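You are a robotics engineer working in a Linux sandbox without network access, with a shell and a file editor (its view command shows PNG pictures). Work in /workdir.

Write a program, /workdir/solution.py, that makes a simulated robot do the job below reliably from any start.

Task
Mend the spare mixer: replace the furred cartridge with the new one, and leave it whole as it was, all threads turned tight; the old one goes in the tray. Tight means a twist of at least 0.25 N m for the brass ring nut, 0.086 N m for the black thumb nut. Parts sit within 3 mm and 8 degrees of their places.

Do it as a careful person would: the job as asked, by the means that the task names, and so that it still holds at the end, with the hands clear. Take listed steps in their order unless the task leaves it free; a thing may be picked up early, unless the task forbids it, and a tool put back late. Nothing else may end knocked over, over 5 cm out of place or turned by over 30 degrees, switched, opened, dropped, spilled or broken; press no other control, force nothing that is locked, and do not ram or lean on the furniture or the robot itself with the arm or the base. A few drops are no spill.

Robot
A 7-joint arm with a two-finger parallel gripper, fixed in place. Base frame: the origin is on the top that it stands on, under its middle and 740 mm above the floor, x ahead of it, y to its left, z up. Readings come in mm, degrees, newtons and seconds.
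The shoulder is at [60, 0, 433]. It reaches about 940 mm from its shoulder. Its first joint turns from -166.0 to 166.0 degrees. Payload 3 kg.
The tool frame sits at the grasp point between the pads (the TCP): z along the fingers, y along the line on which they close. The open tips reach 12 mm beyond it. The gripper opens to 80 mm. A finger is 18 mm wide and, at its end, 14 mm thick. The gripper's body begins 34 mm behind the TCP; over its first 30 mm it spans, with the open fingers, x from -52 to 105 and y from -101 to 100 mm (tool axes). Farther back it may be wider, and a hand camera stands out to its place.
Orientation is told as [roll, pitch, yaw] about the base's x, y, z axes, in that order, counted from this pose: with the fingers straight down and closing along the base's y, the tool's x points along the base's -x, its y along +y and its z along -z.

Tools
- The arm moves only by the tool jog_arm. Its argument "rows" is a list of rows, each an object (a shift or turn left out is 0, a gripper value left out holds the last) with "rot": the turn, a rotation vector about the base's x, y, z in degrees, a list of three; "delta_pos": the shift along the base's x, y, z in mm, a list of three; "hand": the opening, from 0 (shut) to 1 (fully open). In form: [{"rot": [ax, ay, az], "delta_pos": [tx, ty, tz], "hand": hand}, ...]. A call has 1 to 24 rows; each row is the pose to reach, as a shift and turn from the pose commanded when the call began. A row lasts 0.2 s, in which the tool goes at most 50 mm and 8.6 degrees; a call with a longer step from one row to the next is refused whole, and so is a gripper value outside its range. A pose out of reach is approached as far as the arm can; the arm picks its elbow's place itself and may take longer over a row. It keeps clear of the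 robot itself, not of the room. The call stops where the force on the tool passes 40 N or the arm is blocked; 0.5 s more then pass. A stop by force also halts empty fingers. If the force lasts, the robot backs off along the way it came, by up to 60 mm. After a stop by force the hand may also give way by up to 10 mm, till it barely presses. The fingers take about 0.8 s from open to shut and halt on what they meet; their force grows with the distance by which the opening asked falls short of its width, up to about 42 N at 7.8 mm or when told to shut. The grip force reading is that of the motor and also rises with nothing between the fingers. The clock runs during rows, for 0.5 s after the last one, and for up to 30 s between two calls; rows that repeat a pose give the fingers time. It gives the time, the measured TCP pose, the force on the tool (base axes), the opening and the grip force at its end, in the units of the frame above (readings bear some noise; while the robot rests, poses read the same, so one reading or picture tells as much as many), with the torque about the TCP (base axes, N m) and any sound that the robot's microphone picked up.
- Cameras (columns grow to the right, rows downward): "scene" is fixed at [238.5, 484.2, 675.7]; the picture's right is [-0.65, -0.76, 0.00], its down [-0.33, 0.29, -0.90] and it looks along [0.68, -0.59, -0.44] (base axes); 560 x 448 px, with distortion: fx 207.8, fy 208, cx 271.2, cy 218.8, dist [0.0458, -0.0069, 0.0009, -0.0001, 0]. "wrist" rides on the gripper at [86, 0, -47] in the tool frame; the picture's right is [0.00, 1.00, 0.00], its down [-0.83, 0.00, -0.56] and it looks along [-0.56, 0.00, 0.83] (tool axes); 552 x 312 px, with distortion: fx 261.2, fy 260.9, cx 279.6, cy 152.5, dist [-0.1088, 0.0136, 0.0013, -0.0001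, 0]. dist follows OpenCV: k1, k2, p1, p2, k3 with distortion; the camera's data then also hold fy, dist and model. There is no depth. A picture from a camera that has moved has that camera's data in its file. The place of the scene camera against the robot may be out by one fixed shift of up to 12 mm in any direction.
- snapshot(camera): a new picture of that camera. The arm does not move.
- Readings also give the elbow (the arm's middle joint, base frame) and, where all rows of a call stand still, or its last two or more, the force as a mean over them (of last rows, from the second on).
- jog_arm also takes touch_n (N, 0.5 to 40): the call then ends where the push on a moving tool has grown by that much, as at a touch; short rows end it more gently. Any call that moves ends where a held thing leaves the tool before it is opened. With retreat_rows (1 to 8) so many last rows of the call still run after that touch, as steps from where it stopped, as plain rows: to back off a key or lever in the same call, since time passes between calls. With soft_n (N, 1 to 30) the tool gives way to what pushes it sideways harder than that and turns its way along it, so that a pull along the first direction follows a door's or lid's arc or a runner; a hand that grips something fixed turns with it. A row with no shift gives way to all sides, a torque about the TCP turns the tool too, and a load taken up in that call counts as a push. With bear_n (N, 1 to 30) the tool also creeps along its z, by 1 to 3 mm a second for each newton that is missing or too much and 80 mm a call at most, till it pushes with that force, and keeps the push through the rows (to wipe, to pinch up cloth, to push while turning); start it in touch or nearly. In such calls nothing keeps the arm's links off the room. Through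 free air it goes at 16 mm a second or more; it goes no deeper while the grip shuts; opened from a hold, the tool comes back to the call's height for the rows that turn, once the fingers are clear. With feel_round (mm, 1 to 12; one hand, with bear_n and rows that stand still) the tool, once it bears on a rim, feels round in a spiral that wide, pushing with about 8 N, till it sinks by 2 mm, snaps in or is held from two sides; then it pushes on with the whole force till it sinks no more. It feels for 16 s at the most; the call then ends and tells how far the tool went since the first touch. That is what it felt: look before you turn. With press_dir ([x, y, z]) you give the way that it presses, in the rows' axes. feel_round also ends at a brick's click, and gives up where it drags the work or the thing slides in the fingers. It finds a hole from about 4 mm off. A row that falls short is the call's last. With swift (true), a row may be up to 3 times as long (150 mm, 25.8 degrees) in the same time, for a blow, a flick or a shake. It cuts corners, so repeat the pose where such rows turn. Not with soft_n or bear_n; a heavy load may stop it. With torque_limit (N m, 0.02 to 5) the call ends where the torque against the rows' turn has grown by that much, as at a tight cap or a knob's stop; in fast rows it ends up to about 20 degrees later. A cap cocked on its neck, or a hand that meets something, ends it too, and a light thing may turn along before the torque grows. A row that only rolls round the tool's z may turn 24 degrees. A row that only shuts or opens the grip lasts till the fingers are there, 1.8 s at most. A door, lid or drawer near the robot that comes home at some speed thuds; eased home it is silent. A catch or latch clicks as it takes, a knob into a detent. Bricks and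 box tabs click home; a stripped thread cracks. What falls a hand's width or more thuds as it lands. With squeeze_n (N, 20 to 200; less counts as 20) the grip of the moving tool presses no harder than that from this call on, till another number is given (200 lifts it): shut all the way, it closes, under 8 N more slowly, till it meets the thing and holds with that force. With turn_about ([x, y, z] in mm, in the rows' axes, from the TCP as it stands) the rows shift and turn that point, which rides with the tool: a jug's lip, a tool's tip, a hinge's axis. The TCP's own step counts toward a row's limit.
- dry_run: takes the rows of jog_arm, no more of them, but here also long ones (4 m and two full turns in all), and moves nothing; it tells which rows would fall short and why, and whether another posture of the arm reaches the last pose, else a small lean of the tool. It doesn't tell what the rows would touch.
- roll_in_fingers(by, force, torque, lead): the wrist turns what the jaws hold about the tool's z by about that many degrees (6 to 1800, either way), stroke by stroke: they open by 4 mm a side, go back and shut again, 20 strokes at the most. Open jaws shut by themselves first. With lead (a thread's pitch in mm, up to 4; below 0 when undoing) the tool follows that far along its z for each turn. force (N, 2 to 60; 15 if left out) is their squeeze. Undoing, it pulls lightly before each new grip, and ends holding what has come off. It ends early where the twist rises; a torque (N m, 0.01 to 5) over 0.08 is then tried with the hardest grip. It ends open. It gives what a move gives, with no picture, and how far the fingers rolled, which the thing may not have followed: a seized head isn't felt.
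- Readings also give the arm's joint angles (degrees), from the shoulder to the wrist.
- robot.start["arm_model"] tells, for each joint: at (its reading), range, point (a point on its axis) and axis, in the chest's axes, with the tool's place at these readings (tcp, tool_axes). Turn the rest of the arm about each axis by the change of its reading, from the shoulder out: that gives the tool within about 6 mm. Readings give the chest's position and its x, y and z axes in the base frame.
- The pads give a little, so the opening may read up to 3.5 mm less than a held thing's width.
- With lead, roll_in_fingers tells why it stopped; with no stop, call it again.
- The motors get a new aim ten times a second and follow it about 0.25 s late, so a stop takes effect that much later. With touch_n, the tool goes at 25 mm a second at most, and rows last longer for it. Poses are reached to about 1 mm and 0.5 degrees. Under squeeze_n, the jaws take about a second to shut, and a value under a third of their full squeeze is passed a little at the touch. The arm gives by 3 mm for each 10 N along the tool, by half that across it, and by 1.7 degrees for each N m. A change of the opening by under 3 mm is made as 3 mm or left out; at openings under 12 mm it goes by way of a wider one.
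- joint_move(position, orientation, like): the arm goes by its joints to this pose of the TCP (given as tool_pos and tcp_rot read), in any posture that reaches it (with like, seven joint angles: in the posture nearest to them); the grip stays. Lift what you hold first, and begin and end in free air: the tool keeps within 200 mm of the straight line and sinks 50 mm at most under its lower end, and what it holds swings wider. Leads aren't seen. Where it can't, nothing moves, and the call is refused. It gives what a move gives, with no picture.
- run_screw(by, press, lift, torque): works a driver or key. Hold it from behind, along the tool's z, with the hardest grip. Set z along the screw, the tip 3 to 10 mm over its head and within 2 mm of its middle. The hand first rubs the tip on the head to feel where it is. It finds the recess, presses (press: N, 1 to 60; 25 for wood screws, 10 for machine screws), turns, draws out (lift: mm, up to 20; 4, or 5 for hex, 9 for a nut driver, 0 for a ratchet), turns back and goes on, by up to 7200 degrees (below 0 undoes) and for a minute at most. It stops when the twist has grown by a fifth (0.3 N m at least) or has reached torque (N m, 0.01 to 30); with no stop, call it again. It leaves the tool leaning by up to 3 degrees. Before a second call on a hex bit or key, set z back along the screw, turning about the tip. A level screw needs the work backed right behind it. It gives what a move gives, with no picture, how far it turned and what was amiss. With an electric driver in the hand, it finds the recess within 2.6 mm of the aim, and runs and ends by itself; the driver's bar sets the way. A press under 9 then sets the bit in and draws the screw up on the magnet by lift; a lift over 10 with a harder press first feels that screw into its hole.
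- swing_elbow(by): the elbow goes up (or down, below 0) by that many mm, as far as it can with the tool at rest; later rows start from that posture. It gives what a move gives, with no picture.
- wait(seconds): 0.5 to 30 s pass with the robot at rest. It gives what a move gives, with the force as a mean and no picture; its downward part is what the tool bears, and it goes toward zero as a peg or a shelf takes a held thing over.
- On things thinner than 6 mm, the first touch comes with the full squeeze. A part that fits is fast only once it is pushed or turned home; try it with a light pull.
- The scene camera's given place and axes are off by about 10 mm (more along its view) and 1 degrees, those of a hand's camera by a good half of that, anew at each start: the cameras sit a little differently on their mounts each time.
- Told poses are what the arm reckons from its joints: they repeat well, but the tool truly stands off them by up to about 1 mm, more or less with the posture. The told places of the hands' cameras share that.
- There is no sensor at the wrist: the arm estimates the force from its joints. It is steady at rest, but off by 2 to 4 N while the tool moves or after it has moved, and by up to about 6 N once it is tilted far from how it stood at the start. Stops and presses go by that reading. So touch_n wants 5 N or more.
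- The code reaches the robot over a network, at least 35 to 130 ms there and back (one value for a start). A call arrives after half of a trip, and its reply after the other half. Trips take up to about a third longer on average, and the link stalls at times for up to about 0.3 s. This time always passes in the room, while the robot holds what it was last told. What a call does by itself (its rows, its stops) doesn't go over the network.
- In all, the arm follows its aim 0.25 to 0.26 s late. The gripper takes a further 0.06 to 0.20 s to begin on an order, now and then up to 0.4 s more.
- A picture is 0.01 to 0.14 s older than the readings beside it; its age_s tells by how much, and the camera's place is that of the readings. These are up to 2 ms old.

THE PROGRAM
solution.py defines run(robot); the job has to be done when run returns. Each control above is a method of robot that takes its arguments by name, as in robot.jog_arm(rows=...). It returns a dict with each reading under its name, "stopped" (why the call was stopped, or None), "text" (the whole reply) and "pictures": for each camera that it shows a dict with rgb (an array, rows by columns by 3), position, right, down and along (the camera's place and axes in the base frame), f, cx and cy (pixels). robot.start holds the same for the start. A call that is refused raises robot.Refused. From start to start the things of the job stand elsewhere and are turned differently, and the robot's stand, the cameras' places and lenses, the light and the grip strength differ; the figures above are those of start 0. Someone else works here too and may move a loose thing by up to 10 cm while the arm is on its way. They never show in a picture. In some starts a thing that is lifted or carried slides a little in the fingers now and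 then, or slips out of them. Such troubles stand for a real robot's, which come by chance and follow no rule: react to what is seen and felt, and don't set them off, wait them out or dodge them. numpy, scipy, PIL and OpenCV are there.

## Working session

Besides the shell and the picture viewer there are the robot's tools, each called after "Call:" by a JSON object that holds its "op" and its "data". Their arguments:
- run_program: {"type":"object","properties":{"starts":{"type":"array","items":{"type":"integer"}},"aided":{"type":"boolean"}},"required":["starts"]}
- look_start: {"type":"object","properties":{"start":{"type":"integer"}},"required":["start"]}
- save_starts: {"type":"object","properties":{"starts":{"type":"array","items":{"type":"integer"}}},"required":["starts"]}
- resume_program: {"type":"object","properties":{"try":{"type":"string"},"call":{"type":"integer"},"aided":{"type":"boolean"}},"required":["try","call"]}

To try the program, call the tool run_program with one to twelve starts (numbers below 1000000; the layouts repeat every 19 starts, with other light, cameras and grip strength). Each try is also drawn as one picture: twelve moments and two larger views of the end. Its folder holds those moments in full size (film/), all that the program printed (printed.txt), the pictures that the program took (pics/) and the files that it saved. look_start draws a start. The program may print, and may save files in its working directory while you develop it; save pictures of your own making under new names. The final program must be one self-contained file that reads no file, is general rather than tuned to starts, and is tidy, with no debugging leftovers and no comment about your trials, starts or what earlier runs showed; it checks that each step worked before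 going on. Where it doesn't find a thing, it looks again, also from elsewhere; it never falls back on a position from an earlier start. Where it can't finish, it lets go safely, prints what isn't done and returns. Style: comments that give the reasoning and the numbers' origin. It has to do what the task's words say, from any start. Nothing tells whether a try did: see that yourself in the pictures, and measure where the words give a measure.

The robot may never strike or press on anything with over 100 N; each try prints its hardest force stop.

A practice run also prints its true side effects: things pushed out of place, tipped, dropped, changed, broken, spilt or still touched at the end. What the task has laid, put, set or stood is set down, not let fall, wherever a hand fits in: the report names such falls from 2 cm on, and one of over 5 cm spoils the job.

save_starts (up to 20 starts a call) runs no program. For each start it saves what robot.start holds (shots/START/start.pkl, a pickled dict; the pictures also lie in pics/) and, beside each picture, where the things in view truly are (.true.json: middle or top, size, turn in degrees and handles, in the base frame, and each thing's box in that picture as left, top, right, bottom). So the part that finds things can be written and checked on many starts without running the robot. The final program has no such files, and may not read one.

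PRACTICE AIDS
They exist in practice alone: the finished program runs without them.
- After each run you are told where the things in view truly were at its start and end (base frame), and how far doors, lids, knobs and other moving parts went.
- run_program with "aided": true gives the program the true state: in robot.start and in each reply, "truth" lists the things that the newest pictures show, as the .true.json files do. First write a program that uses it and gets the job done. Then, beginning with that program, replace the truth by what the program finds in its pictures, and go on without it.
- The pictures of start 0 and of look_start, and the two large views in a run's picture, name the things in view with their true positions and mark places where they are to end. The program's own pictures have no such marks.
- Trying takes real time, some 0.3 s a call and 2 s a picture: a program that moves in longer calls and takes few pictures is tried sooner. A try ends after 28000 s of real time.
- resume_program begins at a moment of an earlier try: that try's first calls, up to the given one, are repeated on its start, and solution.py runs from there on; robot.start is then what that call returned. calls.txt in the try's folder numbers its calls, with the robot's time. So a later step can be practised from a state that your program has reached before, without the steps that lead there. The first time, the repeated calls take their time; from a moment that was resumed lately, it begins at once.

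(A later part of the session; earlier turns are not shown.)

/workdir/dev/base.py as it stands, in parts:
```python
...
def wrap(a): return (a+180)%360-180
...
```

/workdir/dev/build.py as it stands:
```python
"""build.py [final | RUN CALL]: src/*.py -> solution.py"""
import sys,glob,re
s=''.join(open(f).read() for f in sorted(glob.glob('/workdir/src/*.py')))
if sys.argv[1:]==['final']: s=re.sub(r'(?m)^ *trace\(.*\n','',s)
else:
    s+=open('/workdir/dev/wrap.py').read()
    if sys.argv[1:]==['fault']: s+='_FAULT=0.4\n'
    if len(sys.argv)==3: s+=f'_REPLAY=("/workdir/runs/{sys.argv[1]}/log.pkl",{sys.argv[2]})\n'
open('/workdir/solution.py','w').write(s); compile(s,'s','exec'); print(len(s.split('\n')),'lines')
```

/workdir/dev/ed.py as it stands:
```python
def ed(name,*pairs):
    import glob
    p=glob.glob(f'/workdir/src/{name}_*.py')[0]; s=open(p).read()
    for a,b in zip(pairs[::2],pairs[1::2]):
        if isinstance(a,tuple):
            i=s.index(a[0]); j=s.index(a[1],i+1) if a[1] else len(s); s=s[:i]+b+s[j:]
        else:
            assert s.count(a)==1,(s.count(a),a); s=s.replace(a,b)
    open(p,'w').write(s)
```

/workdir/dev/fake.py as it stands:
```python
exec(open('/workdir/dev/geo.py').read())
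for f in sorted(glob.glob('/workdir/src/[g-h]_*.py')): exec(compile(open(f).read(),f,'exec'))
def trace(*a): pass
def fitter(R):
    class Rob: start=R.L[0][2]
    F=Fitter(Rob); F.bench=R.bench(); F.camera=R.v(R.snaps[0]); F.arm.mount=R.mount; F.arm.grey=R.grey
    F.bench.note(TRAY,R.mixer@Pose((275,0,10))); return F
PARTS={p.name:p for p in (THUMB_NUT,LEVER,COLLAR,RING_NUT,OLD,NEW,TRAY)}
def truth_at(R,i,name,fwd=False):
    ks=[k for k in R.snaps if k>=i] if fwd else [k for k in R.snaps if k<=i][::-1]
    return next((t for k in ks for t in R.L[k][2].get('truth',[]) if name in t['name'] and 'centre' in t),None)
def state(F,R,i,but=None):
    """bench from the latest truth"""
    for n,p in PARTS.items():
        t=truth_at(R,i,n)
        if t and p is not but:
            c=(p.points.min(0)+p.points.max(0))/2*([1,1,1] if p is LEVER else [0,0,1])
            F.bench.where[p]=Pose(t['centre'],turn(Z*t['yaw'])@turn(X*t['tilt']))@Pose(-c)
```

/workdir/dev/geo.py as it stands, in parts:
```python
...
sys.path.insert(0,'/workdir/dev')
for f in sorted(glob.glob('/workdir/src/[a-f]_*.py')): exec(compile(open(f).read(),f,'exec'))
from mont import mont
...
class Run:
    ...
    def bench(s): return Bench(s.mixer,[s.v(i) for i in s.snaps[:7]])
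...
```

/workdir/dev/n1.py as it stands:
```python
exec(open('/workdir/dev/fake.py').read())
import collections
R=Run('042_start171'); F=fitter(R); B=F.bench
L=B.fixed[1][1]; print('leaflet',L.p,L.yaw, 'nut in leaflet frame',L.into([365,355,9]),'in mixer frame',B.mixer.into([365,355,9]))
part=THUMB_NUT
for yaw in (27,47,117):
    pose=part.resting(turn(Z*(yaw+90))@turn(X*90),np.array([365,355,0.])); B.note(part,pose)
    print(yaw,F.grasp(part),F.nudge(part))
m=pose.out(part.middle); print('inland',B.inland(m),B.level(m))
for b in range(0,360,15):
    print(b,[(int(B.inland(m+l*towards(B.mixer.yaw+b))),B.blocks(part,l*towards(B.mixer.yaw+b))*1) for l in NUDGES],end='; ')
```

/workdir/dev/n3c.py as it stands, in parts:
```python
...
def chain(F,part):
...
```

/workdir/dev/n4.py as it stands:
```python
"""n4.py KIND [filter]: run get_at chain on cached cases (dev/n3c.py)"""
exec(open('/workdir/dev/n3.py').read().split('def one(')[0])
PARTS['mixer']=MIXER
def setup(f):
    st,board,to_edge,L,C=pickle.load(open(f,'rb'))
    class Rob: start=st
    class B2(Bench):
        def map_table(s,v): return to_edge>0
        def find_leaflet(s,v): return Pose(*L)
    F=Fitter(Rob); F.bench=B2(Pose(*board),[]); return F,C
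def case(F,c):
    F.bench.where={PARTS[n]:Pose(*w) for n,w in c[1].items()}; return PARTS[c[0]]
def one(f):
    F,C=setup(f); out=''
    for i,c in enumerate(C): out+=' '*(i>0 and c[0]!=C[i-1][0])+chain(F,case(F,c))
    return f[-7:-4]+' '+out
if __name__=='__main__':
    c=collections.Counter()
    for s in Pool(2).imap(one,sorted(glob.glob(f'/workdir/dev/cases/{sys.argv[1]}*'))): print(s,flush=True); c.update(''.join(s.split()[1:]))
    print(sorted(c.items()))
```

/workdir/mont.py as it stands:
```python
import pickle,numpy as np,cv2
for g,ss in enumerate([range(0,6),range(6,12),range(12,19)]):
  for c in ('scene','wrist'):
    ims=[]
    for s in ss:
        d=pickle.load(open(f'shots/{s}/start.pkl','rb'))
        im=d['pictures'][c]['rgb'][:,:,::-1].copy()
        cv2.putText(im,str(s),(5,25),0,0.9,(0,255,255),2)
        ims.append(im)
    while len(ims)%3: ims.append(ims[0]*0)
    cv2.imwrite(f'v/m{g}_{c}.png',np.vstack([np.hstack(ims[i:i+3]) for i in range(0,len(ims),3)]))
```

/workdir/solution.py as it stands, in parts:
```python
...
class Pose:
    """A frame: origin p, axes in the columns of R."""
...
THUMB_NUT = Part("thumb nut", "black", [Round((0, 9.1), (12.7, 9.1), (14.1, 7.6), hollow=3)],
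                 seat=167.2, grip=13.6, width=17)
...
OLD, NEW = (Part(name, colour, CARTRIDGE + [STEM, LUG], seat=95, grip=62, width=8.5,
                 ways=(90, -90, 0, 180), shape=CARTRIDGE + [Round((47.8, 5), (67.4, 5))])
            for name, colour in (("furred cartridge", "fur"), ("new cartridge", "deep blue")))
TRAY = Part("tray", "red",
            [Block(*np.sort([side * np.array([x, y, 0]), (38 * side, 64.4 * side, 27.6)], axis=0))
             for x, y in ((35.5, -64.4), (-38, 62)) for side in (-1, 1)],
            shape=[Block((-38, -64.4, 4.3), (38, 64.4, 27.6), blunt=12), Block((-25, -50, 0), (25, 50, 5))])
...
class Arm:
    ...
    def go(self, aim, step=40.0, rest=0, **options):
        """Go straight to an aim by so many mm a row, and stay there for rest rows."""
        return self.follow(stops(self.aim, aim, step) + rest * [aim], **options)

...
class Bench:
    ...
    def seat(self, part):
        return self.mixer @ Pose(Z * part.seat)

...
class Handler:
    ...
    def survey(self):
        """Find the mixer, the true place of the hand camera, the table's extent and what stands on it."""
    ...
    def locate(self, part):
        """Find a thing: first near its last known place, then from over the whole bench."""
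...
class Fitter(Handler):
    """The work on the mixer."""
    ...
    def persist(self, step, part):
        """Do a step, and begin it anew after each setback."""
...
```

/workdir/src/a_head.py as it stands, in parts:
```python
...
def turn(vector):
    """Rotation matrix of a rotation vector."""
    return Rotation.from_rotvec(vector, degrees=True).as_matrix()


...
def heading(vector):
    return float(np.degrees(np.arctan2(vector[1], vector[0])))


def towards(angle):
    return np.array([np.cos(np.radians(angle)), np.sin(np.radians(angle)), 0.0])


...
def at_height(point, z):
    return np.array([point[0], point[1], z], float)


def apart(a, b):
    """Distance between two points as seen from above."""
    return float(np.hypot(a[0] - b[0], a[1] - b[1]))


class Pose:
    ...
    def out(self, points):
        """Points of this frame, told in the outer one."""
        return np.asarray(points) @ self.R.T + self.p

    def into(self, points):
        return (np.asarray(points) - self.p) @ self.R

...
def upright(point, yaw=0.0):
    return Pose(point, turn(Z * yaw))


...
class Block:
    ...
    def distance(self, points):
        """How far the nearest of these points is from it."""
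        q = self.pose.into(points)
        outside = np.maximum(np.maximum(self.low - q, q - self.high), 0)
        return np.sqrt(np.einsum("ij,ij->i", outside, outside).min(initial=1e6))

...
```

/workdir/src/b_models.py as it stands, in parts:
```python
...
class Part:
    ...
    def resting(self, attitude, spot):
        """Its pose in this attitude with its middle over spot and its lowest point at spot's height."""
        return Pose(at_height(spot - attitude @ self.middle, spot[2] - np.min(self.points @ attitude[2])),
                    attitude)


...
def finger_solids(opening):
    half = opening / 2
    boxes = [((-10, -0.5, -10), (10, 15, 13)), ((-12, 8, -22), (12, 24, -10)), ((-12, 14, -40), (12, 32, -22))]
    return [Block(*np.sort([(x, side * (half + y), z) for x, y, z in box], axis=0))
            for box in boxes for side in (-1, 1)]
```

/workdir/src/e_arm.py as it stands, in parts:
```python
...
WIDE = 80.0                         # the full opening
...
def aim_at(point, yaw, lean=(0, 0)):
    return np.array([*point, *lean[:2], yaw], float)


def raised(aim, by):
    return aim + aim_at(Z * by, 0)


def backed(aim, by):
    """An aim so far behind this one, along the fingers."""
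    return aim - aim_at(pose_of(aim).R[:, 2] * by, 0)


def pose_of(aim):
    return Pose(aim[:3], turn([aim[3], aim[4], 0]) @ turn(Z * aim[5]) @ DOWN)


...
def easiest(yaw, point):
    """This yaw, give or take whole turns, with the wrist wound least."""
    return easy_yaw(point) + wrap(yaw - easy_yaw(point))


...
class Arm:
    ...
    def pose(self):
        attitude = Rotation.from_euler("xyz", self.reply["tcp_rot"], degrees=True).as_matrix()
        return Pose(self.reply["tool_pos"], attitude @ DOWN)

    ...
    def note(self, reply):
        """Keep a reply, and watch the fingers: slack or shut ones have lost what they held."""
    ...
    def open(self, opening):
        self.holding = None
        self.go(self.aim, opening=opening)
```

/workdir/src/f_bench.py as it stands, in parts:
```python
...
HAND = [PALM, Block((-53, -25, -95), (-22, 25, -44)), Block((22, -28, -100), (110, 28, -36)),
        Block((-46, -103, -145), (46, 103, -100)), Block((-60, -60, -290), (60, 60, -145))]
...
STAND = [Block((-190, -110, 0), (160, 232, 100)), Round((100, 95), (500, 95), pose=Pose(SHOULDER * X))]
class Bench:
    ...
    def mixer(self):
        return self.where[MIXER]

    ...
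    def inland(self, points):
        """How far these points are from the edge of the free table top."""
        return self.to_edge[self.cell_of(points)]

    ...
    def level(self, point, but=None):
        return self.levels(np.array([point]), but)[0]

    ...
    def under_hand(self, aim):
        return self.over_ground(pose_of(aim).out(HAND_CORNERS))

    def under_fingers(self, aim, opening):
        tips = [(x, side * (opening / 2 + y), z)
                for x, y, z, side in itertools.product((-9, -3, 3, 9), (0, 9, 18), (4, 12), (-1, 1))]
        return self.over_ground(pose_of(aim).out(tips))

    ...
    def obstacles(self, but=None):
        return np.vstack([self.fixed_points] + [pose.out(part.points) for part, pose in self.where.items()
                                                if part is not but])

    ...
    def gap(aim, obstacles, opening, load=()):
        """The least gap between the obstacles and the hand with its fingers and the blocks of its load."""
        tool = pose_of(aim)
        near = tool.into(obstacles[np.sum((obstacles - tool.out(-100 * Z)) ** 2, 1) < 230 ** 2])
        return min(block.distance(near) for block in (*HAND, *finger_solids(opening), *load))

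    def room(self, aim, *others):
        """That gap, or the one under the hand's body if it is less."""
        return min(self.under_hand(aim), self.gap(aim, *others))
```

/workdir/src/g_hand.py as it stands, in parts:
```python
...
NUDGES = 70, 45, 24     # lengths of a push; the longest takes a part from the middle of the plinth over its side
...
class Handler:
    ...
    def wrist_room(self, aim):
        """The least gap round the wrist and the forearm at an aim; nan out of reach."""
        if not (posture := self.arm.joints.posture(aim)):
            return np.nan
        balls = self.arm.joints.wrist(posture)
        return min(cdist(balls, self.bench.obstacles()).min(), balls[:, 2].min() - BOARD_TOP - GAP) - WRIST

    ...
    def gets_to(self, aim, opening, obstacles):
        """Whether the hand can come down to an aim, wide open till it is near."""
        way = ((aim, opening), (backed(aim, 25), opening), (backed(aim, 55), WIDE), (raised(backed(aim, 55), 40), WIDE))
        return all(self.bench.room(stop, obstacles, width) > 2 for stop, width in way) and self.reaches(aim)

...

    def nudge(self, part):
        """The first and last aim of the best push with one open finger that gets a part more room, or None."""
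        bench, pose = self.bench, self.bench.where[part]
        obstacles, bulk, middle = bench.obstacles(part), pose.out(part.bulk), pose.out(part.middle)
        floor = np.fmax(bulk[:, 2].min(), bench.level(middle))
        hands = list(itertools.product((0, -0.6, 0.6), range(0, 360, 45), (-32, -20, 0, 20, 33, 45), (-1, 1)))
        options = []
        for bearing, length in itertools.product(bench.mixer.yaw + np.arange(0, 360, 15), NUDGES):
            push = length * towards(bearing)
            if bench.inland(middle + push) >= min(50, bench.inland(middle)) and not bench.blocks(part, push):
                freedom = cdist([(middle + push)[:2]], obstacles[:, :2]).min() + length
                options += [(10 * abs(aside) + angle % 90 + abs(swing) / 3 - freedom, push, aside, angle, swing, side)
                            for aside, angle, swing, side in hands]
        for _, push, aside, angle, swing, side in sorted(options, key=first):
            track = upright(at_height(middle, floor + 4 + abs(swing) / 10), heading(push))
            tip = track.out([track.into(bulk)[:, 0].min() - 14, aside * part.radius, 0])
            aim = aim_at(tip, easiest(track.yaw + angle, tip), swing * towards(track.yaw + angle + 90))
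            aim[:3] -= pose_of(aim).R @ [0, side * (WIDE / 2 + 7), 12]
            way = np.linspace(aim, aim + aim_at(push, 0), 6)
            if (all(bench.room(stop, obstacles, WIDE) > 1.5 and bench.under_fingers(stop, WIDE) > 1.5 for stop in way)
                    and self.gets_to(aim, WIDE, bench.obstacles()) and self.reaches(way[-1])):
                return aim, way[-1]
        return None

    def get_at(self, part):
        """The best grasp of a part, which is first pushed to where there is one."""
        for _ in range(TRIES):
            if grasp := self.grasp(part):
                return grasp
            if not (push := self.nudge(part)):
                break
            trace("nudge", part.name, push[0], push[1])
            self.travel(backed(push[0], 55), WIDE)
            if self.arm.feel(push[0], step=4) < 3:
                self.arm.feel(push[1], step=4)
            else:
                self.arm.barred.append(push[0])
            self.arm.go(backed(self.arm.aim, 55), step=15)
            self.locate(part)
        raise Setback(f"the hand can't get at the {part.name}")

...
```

View /workdir/v/n5.png

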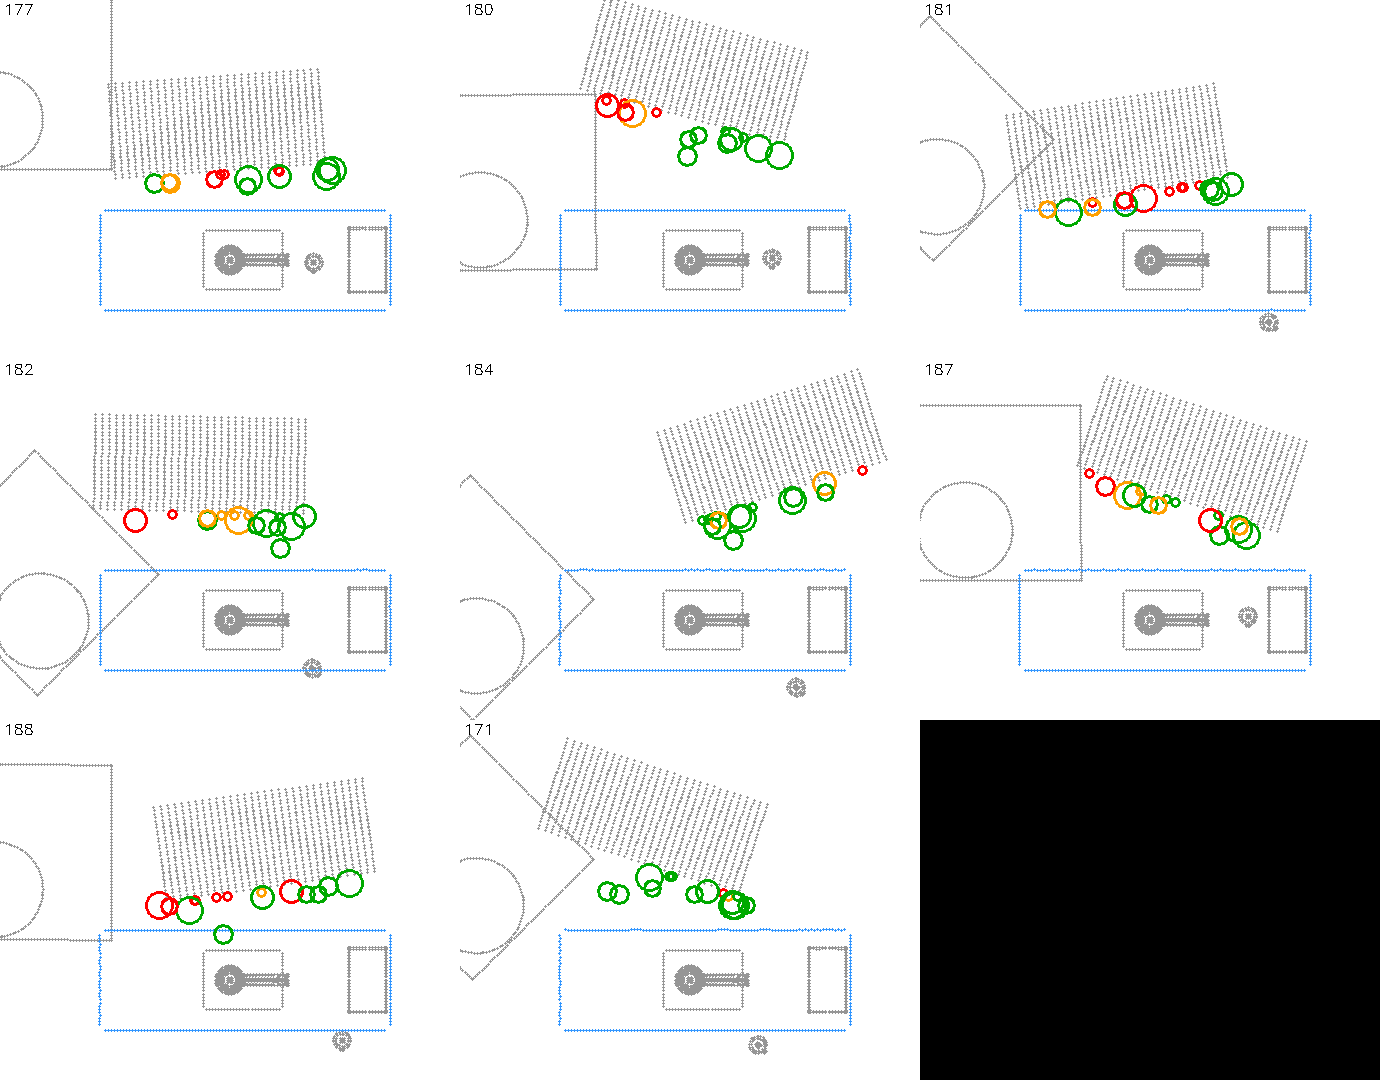

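```bash
cd /workdir && python - <<'EOF'
import sys
sys.path.insert(0,'/workdir/dev')
from ed import ed
ed('f','''    def blocks(self, part, shift):''','''    def way_out(self, part):
        """The heading that leads a part straight away from what is nearest to it."""
        rays = self.where[part].out(part.middle) - self.obstacles(part)
        return heading(np.exp(-np.linalg.norm(rays, axis=1) / 10) @ rays)

    def blocks(self, part, shift):''')
ed('g','''with the side of the pads, 5 mm off their middle.''','''with the side of the pads, which reach 9 mm from their middle.''',
'''self.bench.where[part]), (0, 5)):
            point = point + off * towards(heading(point - obstacles[cdist([point], obstacles).argmin()]))
''','''self.bench.where[part]), (0, 5, 7.5)):
            point = point + off * towards(self.bench.way_out(part))
''',
'''itertools.product((0, -0.6, 0.6), range(0, 360, 45)''','''itertools.product((0, -1, 1), range(0, 360, 45)''',
'''itertools.product(bench.mixer.yaw + np.arange(0, 360, 15), NUDGES)''','''itertools.product(bench.way_out(part) + np.arange(0, 360, 15), NUDGES)''',
'''options += [(10 * abs(aside) +''','''options += [(6 * abs(aside) +''',
'''aside * part.radius, 0])''','''aside * (part.radius / 2 + 5), 0])''')
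EOF
export OMP_NUM_THREADS=1; time python dev/n4.py leaf
```

```text
171 0120X 00 000 01 000
177 YXXYX 04 0L0 00 XLY
178 11100 00 000 00 302
179 23100 10 000 00 140
180 11X1X 00 0Y0 0X 0X1
181 XYXXX 00 0X0 00 YYX
182 LX215 02 030 X0 Y10
183 Y1111 00 000 01 010
184 2110X 10 000 00 Y24
185 10100 00 000 00 513
186 101Y2 00 020 00 030
187 212X0 0X Y00 0X 0XY
188 XXXXX 00 X00 0Y X32
[('0', 97), ('1', 29), ('2', 12), ('3', 6), ('4', 3), ('5', 2), ('L', 3), ('X', 29), ('Y', 14)]
real	5m59.539s
user	11m2.222s
sys	0m0.091s
```

```bash
cd /workdir && cat > dev/n6.py <<'EOF'
exec(open('/workdir/dev/n4.py').read().split('def one(f')[0])
names=['palm','box','cam','flange','wrist','tip','tip','f2','f2','f3','f3']
for st,i in ((177,4),(181,3),(188,3),(171,4),(187,3)):
    F,C=setup(glob.glob(f'/workdir/dev/cases/leaf*{st}.pkl')[0]); B=F.bench; part=case(F,C[i]); pose=B.where[part]; L=B.fixed[1][1]
    print(st,i,L.into(pose.out(part.middle)).round(1),B.mixer.into(pose.p).round(),round(wrap(B.way_out(part)-L.yaw)))
    O=B.obstacles(part); point=pose.out(Z*part.grip) if pose.tilt<45 else pose.out(part.middle)
    point=at_height(point+7.5*towards(B.way_out(part)),13.6)
    for yaw in (L.yaw+90,L.yaw-90):
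        row=[]
        for s in range(-27,46,9):
            a=aim_at(point,easiest(yaw,point),s*towards(yaw+90)); a=raised(a,max(0,1.5-pose_of(a).out([(-9,0,12),(9,0,12)])[:,2].min())); T=pose_of(a)
            d=[b.distance(T.into(O)) for b in (*HAND,*finger_solids(33))]
            row.append(f'{s}:{names[np.argmin(d)]}{min(d):.0f}/u{B.under_hand(a):.0f}/w{min(F.wrist_room(a),F.wrist_room(backed(a,55))):.0f}')
        print('  ',*row)
EOF
python dev/n6.py
```

```text
177 4 [-0.6 -7.   7.1] [-20. 171.  14.] -90
   -27:cam0/u-36/w71 -18:cam0/u-19/w37 -9:cam0/u-1/w1 0:box0/u15/w-15 9:box0/u45/w41 18:box0/u41/w40 27:palm0/u31/w19 36:palm0/u21/w-12 45:palm0/u10/w-45
   -27:palm0/u-2/wnan -18:cam0/u16/wnan -9:cam0/u33/wnan 0:cam0/u48/w-15 9:cam0/u45/w1 18:cam0/u31/w37 27:cam0/u21/w71 36:wrist0/u11/w54 45:wrist0/u-0/w23
181 3 [119.4  -7.6   7. ] [ 68. 144.   0.] -90
   -27:cam0/u-36/w54 -18:cam0/u-19/w37 -9:cam0/u-1/w3 0:box0/u15/w-5 9:box0/u33/w33 18:box0/u41/w32 27:palm0/u31/w11 36:palm0/u21/w-19 45:palm0/u10/w-53
   -27:palm0/u-2/wnan -18:cam0/u16/wnan -9:cam0/u33/wnan 0:cam0/u38/w-5 9:cam0/u35/w3 18:cam0/u31/w37 27:cam0/u21/w54 36:box0/u11/w29 45:box0/u-0/w-1
188 3 [-154.8   -7.1    7. ] [-71. 159.   0.] -91
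   -27:cam0/u-36/w73 -18:cam0/u-19/w41 -9:cam0/u-1/w5 0:box0/u15/w-4 9:box0/u33/w73 18:box0/u41/w67 27:palm0/u31/w38 36:palm0/u21/w2 45:palm0/u10/w-36
   -27:palm0/u-2/wnan -18:cam0/u16/wnan -9:cam0/u33/wnan 0:cam0/u48/w-5 9:cam0/u40/w5 18:cam0/u31/w41 27:cam0/u21/w73 36:wrist0/u11/w59 45:flange0/u-0/w26
171 4 [182.6  -7.1   7.1] [ 68. 174.  14.] -83
   -27:cam0/u-36/w70 -18:cam0/u-19/w37 -9:cam0/u-1/w10 0:box0/u15/w36 9:box0/u45/w59 18:box0/u41/w45 27:palm0/u31/w18 36:palm0/u21/w-18 45:palm0/u10/w-56
   -27:palm0/u-2/wnan -18:cam0/u16/wnan -9:cam0/u33/wnan 0:cam0/u48/w36 9:cam0/u45/w10 18:cam0/u31/w37 27:cam0/u21/w70 36:wrist0/u11/w61 45:flange0/u-0/w29
187 3 [-181.8   -7.3    7. ] [-120.  292.    0.] -50
   -27:palm0/u-2/w78 -18:palm0/u16/w47 -9:palm0/u33/wnan 0:palm0/u48/wnan 9:palm0/u45/w47 18:palm0/u41/w72 27:palm0/u31/w48 36:palm0/u21/w11 45:palm0/u10/w-32
   -27:palm0/u-2/wnan -18:palm0/u16/wnan -9:palm0/u33/wnan 0:palm0/u48/wnan 9:palm0/u45/wnan 18:palm0/u41/w47 27:palm0/u31/w78 36:palm0/u21/w71 45:palm0/u10/w59
```

```bash
cd /workdir && export OMP_NUM_THREADS=1; python dev/n1.py 2>&1 | head -8 | cut -c1-250 | grep -v "^0 \|inland"; cat > dev/n7.py <<'EOF'
exec(open('/workdir/dev/n4.py').read().split('def one(f')[0])
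def one(a):
    st,i=a
    F,C=setup(glob.glob(f'/workdir/dev/cases/leaf*{st}.pkl')[0]); B=F.bench; part=case(F,C[i]); pose=B.where[part]; L=B.fixed[1][1]
    O=B.obstacles(part); m=pose.out(part.middle); out=f'{st} {i} {B.mixer.into(m).round()}'
    for z in (13.6,20):
      res=[]
      point=at_height(m+7.5*towards(B.way_out(part)),z)
      for ang in (0,-15,15,-30,30,180,165,195,150,210):
        yaw=L.yaw+90+ang
        for s in (range(-15,1,3) if abs(ang)<90 else range(21,43,3)):
          for roll in (0,-10,10,-18,18):
            a=aim_at(point,easiest(yaw,point),s*towards(yaw+90)+roll*towards(yaw))
            r=B.room(a,O,33)
            if r>2 and F.gets_to(a,33,O): res.append((round(r),ang,s,roll))
      out+=f'\n   z{z} n={len(res)} {sorted(res)[-2:]} noroll {sorted(r for r in res if not r[3])[-3:]}'
    return out
for s in Pool(2).imap(one,[(177,0),(177,1),(177,2),(177,4),(181,0),(181,2),(181,3),(181,4),(188,0),(188,1),(188,2),(188,3),(188,4),(171,4),(182,1)]): print(s)
EOF
time python dev/n7.py
```

```text
leaflet [ 2.25448524e+02  2.92321673e+02 -1.95114939e-06] 26.9981892701256 nut in leaflet frame [152.79687716  -7.50341764   9.00000846] in mixer frame [ 39.34910113 182.69881778   9.        ]
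27 None None
47 None None
117 None None
177 0 [ 98. 177.   9.]
   z13.6 n=0 [] noroll []
   z20 n=9 [(5, 0, -9, 10), (5, 0, -9, 18)] noroll [(2, 15, -15, 0)]
177 1 [-11. 170.   9.]
   z13.6 n=0 [] noroll []
   z20 n=1 [(4, -15, -3, 18)] noroll []
177 2 [-18. 171.   9.]
   z13.6 n=0 [] noroll []
   z20 n=0 [] noroll []
177 4 [-20. 171.   7.]
   z13.6 n=0 [] noroll []
   z20 n=0 [] noroll []
181 0 [ 39. 137.   9.]
   z13.6 n=0 [] noroll []
   z20 n=0 [] noroll []
181 2 [-114.  115.    9.]
   z13.6 n=3 [(4, 0, -6, 0), (5, 0, -12, 0)] noroll [(4, 0, -15, 0), (4, 0, -6, 0), (5, 0, -12, 0)]
   z20 n=6 [(5, 0, -12, 0), (5, 0, -9, 0)] noroll [(5, 0, -15, 0), (5, 0, -12, 0), (5, 0, -9, 0)]
181 3 [ 68. 144.   7.]
   z13.6 n=0 [] noroll []
   z20 n=2 [(2, 0, -6, 18), (3, -15, -3, 18)] noroll []
181 4 [ 62. 145.   7.]
   z13.6 n=0 [] noroll []
   z20 n=0 [] noroll []
188 0 [ -4. 166.   9.]
   z13.6 n=0 [] noroll []
   z20 n=1 [(4, -15, -3, 18)] noroll []
188 1 [ 63. 174.   9.]
   z13.6 n=0 [] noroll []
   z20 n=3 [(4, -15, -3, 18), (4, 0, -6, 18)] noroll []
188 2 [-69. 159.   9.]
   z13.6 n=0 [] noroll []
   z20 n=0 [] noroll []
188 3 [-71. 159.   7.]
   z13.6 n=0 [] noroll []
   z20 n=0 [] noroll []
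188 4 [-27. 166.   7.]
   z13.6 n=0 [] noroll []
   z20 n=0 [] noroll []
171 4 [ 68. 174.   7.]
   z13.6 n=0 [] noroll []
   z20 n=1 [(3, -15, -6, 10)] noroll []
182 1 [-114.  210.    9.]
   z13.6 n=1 [(3, 0, -15, 10)] noroll []
   z20 n=3 [(3, 0, -15, 18), (4, 0, -12, 18)] noroll []
real	0m5.425s
user	0m10.079s
sys	0m0.068s
```

```bash
cd /workdir && export OMP_NUM_THREADS=1; cat > dev/n7.py <<'EOF'
exec(open('/workdir/dev/n4.py').read().split('def one(f')[0])
def one(a):
    st,i=a
    F,C=setup(glob.glob(f'/workdir/dev/cases/leaf*{st}.pkl')[0]); B=F.bench; part=case(F,C[i%10]); L=B.fixed[1][1]
    if i==10: B.note(part,part.resting(turn(Z*117)@turn(X*90),np.array([365,355,0.])))
    pose=B.where[part]
    O=B.obstacles(part); m=pose.out(part.middle); out=f'{st} {i} {B.mixer.into(m).round()}'
    res=[]
    for ang,s,roll,side in itertools.product(range(-180,180,15),range(-45,61,7),(0,12,24,36,50,65),(-1,1)):
        yaw=L.yaw+90+ang
        tip=at_height(m+9.5*towards(B.way_out(part)),8)
        a=aim_at(tip,easiest(yaw,tip),s*towards(yaw+90)-side*roll*towards(yaw)); a[:3]-=pose_of(a).R@[0,side*47,12]
        r=B.room(a,O,WIDE)
        if r>2 and F.gets_to(a,WIDE,O): res.append((round(r),ang,s,roll,side))
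    return out+f' n={len(res)} {dict(collections.Counter(r[3] for r in res))} {sorted(res)[-3:]}',res
c=collections.Counter()
for s,res in Pool(2).imap(one,[(171,10),(177,0),(177,1),(177,4),(181,0),(181,3),(188,0),(188,1),(188,2),(188,4),(171,4),(182,1),(187,3),(180,2),(184,4)]): print(s); c.update(r[1:4] for r in res)
print(c.most_common(25))
EOF
time python dev/n7.py
```

```text
171 10 [ 39. 183.   9.] n=29 {0: 8, 12: 10, 36: 4, 24: 7} [(7, 0, -10, 12, -1), (7, 0, -10, 24, -1), (8, -15, -17, 24, -1)]
177 0 [ 98. 177.   9.] n=31 {0: 7, 12: 7, 36: 7, 24: 10} [(10, 0, -17, 0, 1), (10, 15, -17, 24, 1), (10, 15, -10, 24, 1)]
177 1 [-11. 170.   9.] n=7 {0: 1, 24: 2, 36: 3, 12: 1} [(5, 15, -3, 12, -1), (7, -15, -3, 24, -1), (9, -15, -3, 36, -1)]
177 4 [-20. 171.   7.] n=8 {0: 1, 12: 1, 24: 3, 36: 3} [(5, -15, -3, 24, -1), (5, 0, -10, 36, -1), (7, -15, -3, 36, -1)]
181 0 [ 39. 137.   9.] n=2 {0: 1, 36: 1} [(2, 0, -3, 36, -1), (4, -15, 4, 0, 1)]
181 3 [ 68. 144.   7.] n=4 {24: 2, 36: 2} [(5, -15, -3, 24, -1), (5, 0, -3, 24, -1), (6, -15, -3, 36, -1)]
188 0 [ -4. 166.   9.] n=7 {24: 2, 36: 3, 0: 1, 12: 1} [(5, 0, -3, 36, -1), (7, -15, -3, 24, -1), (9, -15, -3, 36, -1)]
188 1 [ 63. 174.   9.] n=27 {24: 7, 0: 5, 36: 7, 12: 8} [(9, -15, -3, 24, -1), (10, 15, -10, 24, 1), (11, -15, -3, 36, -1)]
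188 2 [-69. 159.   9.] n=29 {0: 9, 12: 10, 24: 7, 36: 3} [(8, 0, -10, 0, -1), (8, 0, -10, 12, -1), (8, 165, 39, 0, 1)]
188 4 [-27. 166.   7.] n=6 {36: 3, 24: 2, 0: 1} [(5, -15, -3, 24, -1), (5, 0, -3, 24, -1), (6, -15, -3, 36, -1)]
171 4 [ 68. 174.   7.] n=39 {0: 10, 12: 12, 24: 9, 36: 8} [(6, 165, 11, 0, -1), (7, -15, -10, 24, -1), (7, -15, -3, 36, -1)]
182 1 [-114.  210.    9.] n=6 {0: 6} [(4, 0, -17, 0, 1), (6, -15, -10, 0, 1), (6, -15, -3, 0, 1)]
187 3 [-120.  292.    7.] n=0 {} []
180 2 [-167.  320.    9.] n=0 {} []
184 4 [345. 299.   7.] n=0 {} []
[((0, -3, 36), 11), ((-15, -3, 24), 10), ((0, -3, 24), 10), ((-15, -3, 36), 9), ((-15, 4, 0), 7), ((15, -3, 12), 7), ((0, -10, 12), 6), ((0, -10, 24), 6), ((0, -10, 36), 6), ((15, -10, 24), 6), ((-15, -10, 24), 5), ((0, -3, 12), 5), ((15, -10, 12), 5), ((-30, 4, 36), 5), ((-150, 18, 0), 4), ((-30, -3, 36), 4), ((0, -17, 0), 4), ((-165, 25, 0), 3), ((-150, 25, 12), 3), ((-15, -10, 12), 3), ((-15, -3, 0), 3), ((-15, -10, 36), 3), ((-30, -10, 12), 3), ((-135, 18, 0), 2), ((-15, -17, 12), 2)]
real	0m35.475s
user	1m5.127s
sys	0m0.087s
```

```bash
cd /workdir && python - <<'EOF'
import sys
sys.path.insert(0,'/workdir/dev')
from ed import ed
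s=open('src/g_hand.py').read()
a=s.index('    def nudge(self, part):'); b=s.index('    def get_at(self, part):')
s=s[:a]+'''    def nudge(self, part):
        """The first and last aim of the best push with one open finger that gets a part more room, or None.

        The hand may swing as for a grip, and heel over onto that finger, which lifts its body out of a narrow gap.
        """
        bench, pose = self.bench, self.bench.where[part]
        obstacles, bulk, middle = bench.obstacles(part), pose.out(part.bulk), pose.out(part.middle)
        floor = np.fmax(bulk[:, 2].min(), bench.level(middle))
        hands = [(6 * abs(aside) + angle % 90 + abs(swing) / 3 + heel / 2, aside, angle, swing, heel, side)
                 for aside in (0, -1, 1) for angle in range(0, 360, 45) for swing in (-32, -20, -10, -3, 20, 33, 45)
                 for heel in (0, 30) for side in (-1, 1)]
        options = []
        for bearing, length in itertools.product(bench.way_out(part) + np.arange(0, 360, 15), NUDGES):
            push = length * towards(bearing)
            end = middle + push
            if bench.inland(end) >= min(50, bench.inland(middle)) and not bench.blocks(part, push):
                freedom = cdist([end[:2]], obstacles[:, :2]).min() + length + apart(end, bench.mixer.p) / 4
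                options += [(cost - freedom, push, *hand) for cost, *hand in hands]
        for _, push, aside, angle, swing, heel, side in sorted(options, key=first):
            track = upright(at_height(middle, floor + 4 + abs(swing) / 10 + heel / 6), heading(push))
            tip = track.out([track.into(bulk)[:, 0].min() - 14, aside * (part.radius / 2 + 5), 0])
            yaw = easiest(track.yaw + angle, tip)
            aim = aim_at(tip, yaw, swing * towards(yaw + 90) - side * heel * towards(yaw))
            aim[:3] -= pose_of(aim).R @ [0, side * (WIDE / 2 + 7), 12]
            way = np.linspace(aim, aim + aim_at(push, 0), 6)
            if (all(bench.room(stop, obstacles, WIDE) > 1.5 and bench.under_fingers(stop, WIDE) > 1.5 for stop in way)
                    and self.gets_to(aim, WIDE, bench.obstacles()) and self.gets_to(way[-1], WIDE, obstacles)):
                return aim, way[-1]
        return None

'''+s[b:]
open('src/g_hand.py','w').write(s)
EOF
export OMP_NUM_THREADS=1; python dev/n1.py 2>&1 | head -9 | cut -c1-250 | grep -v "^0 \|inland"; time timeout 560 python dev/n4.py leaf
```

```text
leaflet [ 2.25448524e+02  2.92321673e+02 -1.95114939e-06] 26.9981892701256 nut in leaflet frame [152.79687716  -7.50341764   9.00000846] in mixer frame [ 39.34910113 182.69881778   9.        ]
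27 None (array([357.98458253, 339.18584754,  43.16603956, -11.21658882,
        27.98549866, 117.55150773]), array([295.92290647, 306.80763936,  43.16603956, -11.21658882,
        27.98549866, 117.55150773]))
47 None (array([309.13937112, 331.52366235,  43.16603956,  -3.59121278,
        29.93498273, 102.55150773]), array([377.46644377, 346.7358661 ,  43.16603956,  -3.59121278,
        29.93498273, 102.55150773]))
117 None (array([309.80859116, 331.67265617,  43.16603956,  -3.59121278,
        29.93498273, 102.55150773]), array([378.13566381, 346.88485993,  43.16603956,  -3.59121278,
171 01101 00 000 01 000
177 13222 02 030 00 434
178 11100 00 000 00 202
179 2Y100 10 000 00 140
180 11X1X 00 0Y0 0X 0X1
181 X2XXX 00 0X0 00 YYY
182 YL112 01 010 X0 Y10
183 Y21Y1 00 000 01 010
184 2110X 10 000 00 414
185 10100 00 000 00 513
186 101Y1 00 010 00 030
187 1Y2X0 0X Y00 01 0XY
188 21YYL 00 Y00 05 Y12
[('0', 97), ('1', 39), ('2', 14), ('3', 5), ('4', 5), ('5', 2), ('L', 2), ('X', 14), ('Y', 17)]
real	8m53.152s
user	17m4.423s
sys	0m0.176s
```

```bash
cd /workdir; python - <<'EOF'
import sys
sys.path.insert(0,'/workdir/dev')
from ed import ed
ed('g','''                freedom = cdist([end[:2]], obstacles[:, :2]).min() + length + apart(end, bench.mixer.p) / 4
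''','''                freedom = cdist([end[:2]], obstacles[:, :2]).min() + length
                # Along the leaflet, the way out leads away from the mixer and, above all, from the robot's plate.
                freedom += min(apart(end, bench.mixer.p), 300) / 4 + min(STAND[0].distance([end]), 300) / 3
''')
EOF
export OMP_NUM_THREADS=1; time timeout 570 python dev/n4.py leaf
```

```text
171 02101 00 000 01 000
177 13222 02 020 00 434
178 12100 00 000 00 202
179 22100 10 000 00 140
180 21X2X 00 0Y0 0X 0X1
181 X2XXX 00 0X0 00 YYY
182 2L112 01 020 X0 Y10
183 Y1111 00 000 01 010
184 1110X 10 000 00 424
185 10100 00 000 00 513
186 101Y1 00 020 00 010
187 113X0 0X Y00 01 0XY
188 21Y22 00 Y00 05 Y12
[('0', 97), ('1', 37), ('2', 23), ('3', 4), ('4', 5), ('5', 2), ('L', 1), ('X', 14), ('Y', 12)]
real	7m3.170s
user	13m52.087s
sys	0m0.111s
```

```bash
cd /workdir && python dev/build.py && cat >> solution.py <<'EOF'
def _run(robot):
    F=Fitter(robot); old=F.sight
    F.sight=lambda part,view: [F.bench.seat(NEW)] if part is NEW else old(part,view)
    F.survey(); F.bench.note(OLD, F.bench.where[TRAY]@Pose(4*Z)); F.bench.note(THUMB_NUT, upright((365,355,0))); F.locate(THUMB_NUT); F.persist(F.refit, THUMB_NUT); print('done')
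EOF
export OMP_NUM_THREADS=1; R="047_start177 047_start180 047_start181 047_start184 047_start186 047_start187"; (for k in mixer board; do python dev/n3c.py $k $R | tail -1; python dev/n4.py $k; done > /tmp/new.txt 2>&1 &) ; sleep 1
```

```text
2098 lines
```

Call:
{"op": "resume_program", "data": {"try": "051_start209", "call": 429, "aided": true}}

```text
start 209: the program ran to its end; ended at 752 s after 0 calls; force stops 0; side effects: none; picture: runs/052_start209/film.png
truly, at the start (base frame, mm): new cartridge middle [655.0, 203.0, 40.0], turned 30.0 degrees; chrome tap lever middle [490.0, 222.0, 161.0], turned 45.0 degrees; chrome collar middle [467.0, 198.0, 127.0], turned 45.0 degrees; black thumb nut middle [467.0, 198.0, 174.0], turned 45.0 degrees; tray top [661.0, 393.0, 14.0], turned 45.0 degrees; spare mixer middle [489.0, 220.0, 67.0], turned 45.0 degrees; tap parts board middle [488.0, 219.0, 5.0], turned 45.0 degrees; tap leaflet middle [181.0, 380.0, 133.0], turned 27.0 degrees; tray middle [661.0, 393.0, 24.0], turned 45.0 degrees
truly, at the end (base frame, mm): black thumb nut middle [365.0, 355.0, 9.0], turned -60.0 degrees; tap leaflet middle [181.0, 380.0, 133.0], turned 27.0 degrees; tap parts board middle [488.0, 219.0, 5.0], turned 45.0 degrees
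ne 2101, in _run
    F.survey(); F.bench.note(OLD, F.bench.where[TRAY]@Pose(4*Z)); F.bench.note(THUMB_NUT, upright((365,355,0))); F.locate(THUMB_NUT); F.persist(F.refit, THUMB_NUT); print('done')
    ~~~~~~~~^^
  File "solution.py", line 1188, in survey
    wide = [View(pictures["scene"]), View(pictures["wrist"], arm.pose, opening=arm.opening)]
                 ~~~~~~~~^^^^^^^^^
KeyError: 'scene'

0 752s END cpu 0.53
```

```bash
cd /workdir && cat > dev/h209.py <<'EOF'
def _run(robot):
    F=Fitter(robot); old=F.sight
    F.arm.go(raised(F.arm.aim,130)); F.arm.go(aim_at((480,200,350),60),rest=1)
    robot.start['pictures']={c:robot.snapshot(camera=c)['pictures'][c] for c in ('scene','wrist')}
    F.sight=lambda part,view: [F.bench.seat(NEW)] if part is NEW else old(part,view)
    F.survey(); F.bench.note(OLD, F.bench.where[TRAY]@Pose(4*Z)); F.bench.note(THUMB_NUT, upright((365,355,0))); F.locate(THUMB_NUT); F.persist(F.refit, THUMB_NUT); print('done')
EOF
python dev/build.py && cat dev/h209.py >> solution.py
```

```text
2098 lines
```

Call:
{"op": "resume_program", "data": {"try": "051_start209", "call": 429, "aided": true}}

```text
start 209: the program ran to its end; ended at 1186 s after 238 calls; force stops 0; side effects: none; picture: runs/053_start209/film.png
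truly, at the start (base frame, mm): new cartridge middle [655.0, 203.0, 40.0], turned 30.0 degrees; chrome tap lever middle [490.0, 222.0, 161.0], turned 45.0 degrees; chrome collar middle [467.0, 198.0, 127.0], turned 45.0 degrees; black thumb nut middle [467.0, 198.0, 174.0], turned 45.0 degrees; tray top [661.0, 393.0, 14.0], turned 45.0 degrees; spare mixer middle [489.0, 220.0, 67.0], turned 45.0 degrees; tap parts board middle [488.0, 219.0, 5.0], turned 45.0 degrees; tap leaflet middle [181.0, 380.0, 133.0], turned 27.0 degrees; tray middle [661.0, 393.0, 24.0], turned 45.0 degrees
truly, at the end (base frame, mm): chrome tap lever middle [490.0, 222.0, 161.0], turned 44.0 degrees; chrome collar middle [466.0, 198.0, 127.0], turned 43.0 degrees; black thumb nut middle [466.0, 198.0, 174.0], turned 44.0 degrees; furred cartridge middle [660.0, 394.0, 54.0], turned 45.0 degrees; tray top [661.0, 393.0, 14.0], turned 45.0 degrees; spare mixer middle [488.0, 221.0, 67.0], turned 45.0 degrees; tap parts board middle [488.0, 219.0, 5.0], turned 45.0 degrees; tray middle [661.0, 393.0, 24.0], turned 45.0 degrees; tap leaflet middle [181.0, 380.0, 133.0], turned 27.0 degrees
done
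238 1186s END cpu 59.67
```

```bash
cd /workdir && cat /tmp/new.txt; grep -v "sight\|felt\|ground" runs/053_start209/trace.txt | cut -c1-170 | head -50
```

```text
[('c', 90)]
177 500X0 00 000 00 32Y
180 X1002 20 L20 00 00Y
181 00100 01 00Y 11 000
184 11X10 00 000 00 101
186 21X10 00 X00 00 YX1
187 1L101 00 000 01 L00
[('0', 53), ('1', 17), ('2', 5), ('3', 1), ('5', 1), ('L', 3), ('X', 6), ('Y', 4)]
[('c', 90)]
177 00000 00 000 00 520
180 00000 00 000 00 01Y
181 X0000 00 000 00 00X
184 00000 00 000 00 000
186 00000 00 000 00 1X0
187 00000 00 000 00 0X1
[('0', 80), ('1', 3), ('2', 1), ('5', 1), ('X', 4), ('Y', 1)]
20 778s leaflet 0.81 [225.0 293.0 -0.00] 26.81
20 778s survey [465.9 198.4 0.00] 44.98 0.60 [88.1 -4.56 -52.3]
23 786s examine thumb nut [0.74] [360.1 346.0 9.1] 90.00 149.98
28 796s examine thumb nut [0.52 0.61] [358.3 351.5 9.1] 90.00 -59.13
31 802s examine thumb nut [0.55 0.61 0.78] [358.2 351.7 9.1] 90.00 -59.40
31 802s hole 0 0.57 0.48
31 802s nudge thumb nut [309.6 332.4 43.2 -3.45 30.0 102.3] [378.0 347.3 43.2 -3.45 30.0 102.3]
42 828s examine thumb nut [0.68] [392.2 373.4 13.6] 140.57 -59.70
42 828s hole 0 0.34 0.02
45 834s examine thumb nut [0.38 0.61] [393.3 375.8 9.1] 90.00 -175.57
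45 834s hole 1 0.51 -0.14
50 846s examine thumb nut [0.47 0.48 0.82] [394.4 362.9 9.1] 90.00 3.95
50 846s hole 0 0.52 0.19
50 846s nudge thumb nut [341.7 339.6 43.2 -7.37 29.2 109.9] [407.6 363.3 43.2 -7.37 29.2 109.9]
64 874s examine thumb nut [0.59] [448.5 394.8 9.1] 90.00 -119.62
67 880s examine thumb nut [0.59 0.62] [448.3 394.6 9.1] 90.00 60.94
67 880s hole 0 0.40 0.22
67 880s pick thumb nut [442.2 398.0 15.1 5.83 10.5 150.9] 17
71 887s confirm thumb nut 0.73 1 [-0.15 -0.03 0.00] 0.00
73 888s confirm thumb nut 0.80 1 [-0.13 -0.06 0.00] 0.00
79 895s grip thumb nut 16.80 [-0.18 0.33 0.39 -0.25 -0.09 -0.12]
80 897s put thumb nut [405.6 53.7 25.5 11.6 3.03 104.6] 35.14
85 908s hold thumb nut 0.77 0.98 free 0.84 [-1.52 0.11 0.02] 5.02 False
86 914s down thumb nut [-0.22 0.18 -0.01 -0.06 0.25 -0.17] 1.00 [407.2 46.8 19.1]
92 921s examine thumb nut [0.51] [406.1 47.6 19.1] 90.00 9.25
92 921s hole 0 0.48 0.25
95 928s examine thumb nut [0.48 0.74] [407.3 47.0 19.1] 90.00 15.61
95 928s hole 0 0.48 0.08
95 928s pick thumb nut [405.4 53.7 26.4 28.9 8.07 105.6] 17
99 939s confirm thumb nut 0.60 1 [-0.21 -0.12 0.00] 0.00
101 940s confirm thumb nut 0.59 1 [0.28 -0.24 0.00] 0.00
107 947s grip thumb nut 16.80 [0.23 0.21 0.11 -0.41 -0.01 -0.16]
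108 949s put thumb nut [432.0 48.4 24.9 31.1 31.1 -44.9] 55.47
113 962s hold thumb nut 0.64 2.18 free 0.65 [3.95 0.07 -2.35] 10.90 False
114 968s down thumb nut [0.64 0.22 0.12 0.10 0.19 -0.02] 0.50 [427.5 53.6 10.0]
119 976s examine thumb nut [0.77] [430.1 51.2 24.1] 180.00 0.01
119 976s hole 0 0.85 0.94
122 982s examine thumb nut [0.77 0.71] [430.1 51.3 24.1] 180.00 -0.00
122 982s hole 0 0.85 0.94
122 982s hole 0 0.84 0.91
122 982s pick thumb nut [430.1 51.3 26.4 30.0 -0.00 90.0] 17
127 992s confirm thumb nut 0.92 1 [-0.02 0.14 0.00] 0.00
129 993s confirm thumb nut 0.90 1 [-0.15 0.05 0.00] 0.00
135 1000s grip thumb nut 16.50 [0.14 -0.36 -0.19 0.30 -0.16 0.05]
136 1001s put thumb nut [499.0 29.9 14.8 11.9 44.4 -14.9] 68.34
140 1016s hold thumb nut 0.95 2.92 free 0.95 [-0.14 -0.02 -0.47] 0.30 False
141 1021s down thumb nut [-0.40 -0.03 0.09 0.03 0.10 0.09] 1.10 [496.7 30.4 11.7]
146 1028s examine thumb nut [0.69] [491.6 37.8 9.1] 90.00 -102.55
146 1028s hole 0 0.47 -0.01
149 1034s examine thumb nut [0.74 0.64] [504.4 34.9 9.1] 90.00 -102.41
```

```bash
cd /workdir; sed -i "s#glob.glob('/workdir/src/\[#glob.glob('/workdir/'+__import__('os').environ.get('SRC','src')+'/[#" dev/geo.py dev/fake.py && export OMP_NUM_THREADS=1; SRC=old/src_048 python dev/n4.py mixer;  SRC=old/src_048 python dev/n4.py board; cat > dev/n8.py <<'EOF'
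exec(open('/workdir/dev/n4.py').read().split('def one(f')[0])
def one(a):
    kind,st,i=a.split(':'); F,C=setup(glob.glob(f'/workdir/dev/cases/{kind}*{st}.pkl')[0]); B=F.bench; part=case(F,C[int(i)]); P=[]; old=F.grasp
    def g(p): P.append(B.mixer.into(B.where[p].out(p.middle)).round().astype(int).tolist()); return old(p)
    F.grasp=g; pose=B.where[part]
    return f'{a} {part.name} t{pose.tilt:.0f} ax{wrap(heading(pose.R[:,2])-B.mixer.yaw):.0f} {chain(F,part)} {P}'
for s in Pool(2).imap(one,sys.argv[1:]): print(s)
EOF
python dev/n8.py mixer:177:3 mixer:177:14 mixer:180:0 mixer:180:7 mixer:180:14 mixer:181:9 mixer:184:2 mixer:186:2 mixer:186:7 mixer:186:12 mixer:186:13 mixer:187:1 mixer:187:12 board:180:14 board:181:0 board:181:14 board:186:13 board:187:13
```

```text
177 Y00X0 00 000 00 X2X
180 X100Y Y0 Y20 00 00Y
181 X1110 01 001 31 000
184 12X11 02 000 00 102
186 23X11 00 X00 00 YXX
187 1L111 00 000 01 L00
[('0', 46), ('1', 18), ('2', 6), ('3', 2), ('L', 2), ('X', 10), ('Y', 6)]
177 00000 00 000 00 420
180 00000 00 000 00 01Y
181 X0X00 00 000 00 00X
184 00000 00 000 00 000
186 00000 00 000 00 1X0
187 00000 00 000 00 0X1
[('0', 79), ('1', 3), ('2', 1), ('4', 1), ('X', 5), ('Y', 1)]
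mixer:177:3 thumb nut t0 ax-90 X [[38, 4, 42]]
mixer:177:14 furred cartridge t90 ax-177 Y [[64, -25, 52], [54, -39, 52], [-5, -64, 27], [-44, -64, 27], [-67, -32, 27]]
mixer:180:0 thumb nut t90 ax-107 X [[36, 11, 44]]
mixer:180:7 collar t0 ax-90 L [[59, -4, 49], [76, 3, 49], [110, -17, 24], [111, 22, 24], [116, -16, 24], [117, 23, 24]]
mixer:180:14 furred cartridge t90 ax178 Y [[111, 77, 27], [57, 112, 17]]
mixer:181:9 collar t180 ax52 Y [[26, 49, 49], [-13, 55, 49], [26, 55, 49], [-34, 77, 24], [-18, 85, 24], [-1, 90, 24]]
mixer:184:2 thumb nut t90 ax-151 X [[36, -9, 44]]
mixer:186:2 thumb nut t90 ax-132 X [[36, 7, 44]]
mixer:186:7 collar t0 ax-45 X [[133, -46, 24]]
mixer:186:12 furred cartridge t90 ax-105 Y [[125, 49, 27], [128, 32, 27], [133, 14, 27]]
mixer:186:13 furred cartridge t90 ax34 X [[137, 34, 27]]
mixer:187:1 thumb nut t90 ax152 L [[115, 9, 19], [121, -8, 19], [127, 9, 19], [133, -8, 19], [134, 10, 19], [139, -7, 19]]
mixer:187:12 furred cartridge t90 ax120 L [[-82, 44, 27], [-88, 61, 27], [-85, 79, 27], [-101, 71, 27], [-89, 84, 27], [-77, 147, 17]]
board:180:14 furred cartridge t90 ax-5 Y [[-53, 114, 17], [10, 121, 17], [49, 120, 17]]
board:181:0 thumb nut t90 ax28 X [[-42, 111, 9]]
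board:181:14 furred cartridge t90 ax173 X [[187, -115, 17]]
board:186:13 furred cartridge t90 ax125 X [[20, 130, 17]]
board:187:13 furred cartridge t90 ax-132 X [[-100, 120, 17]]
```

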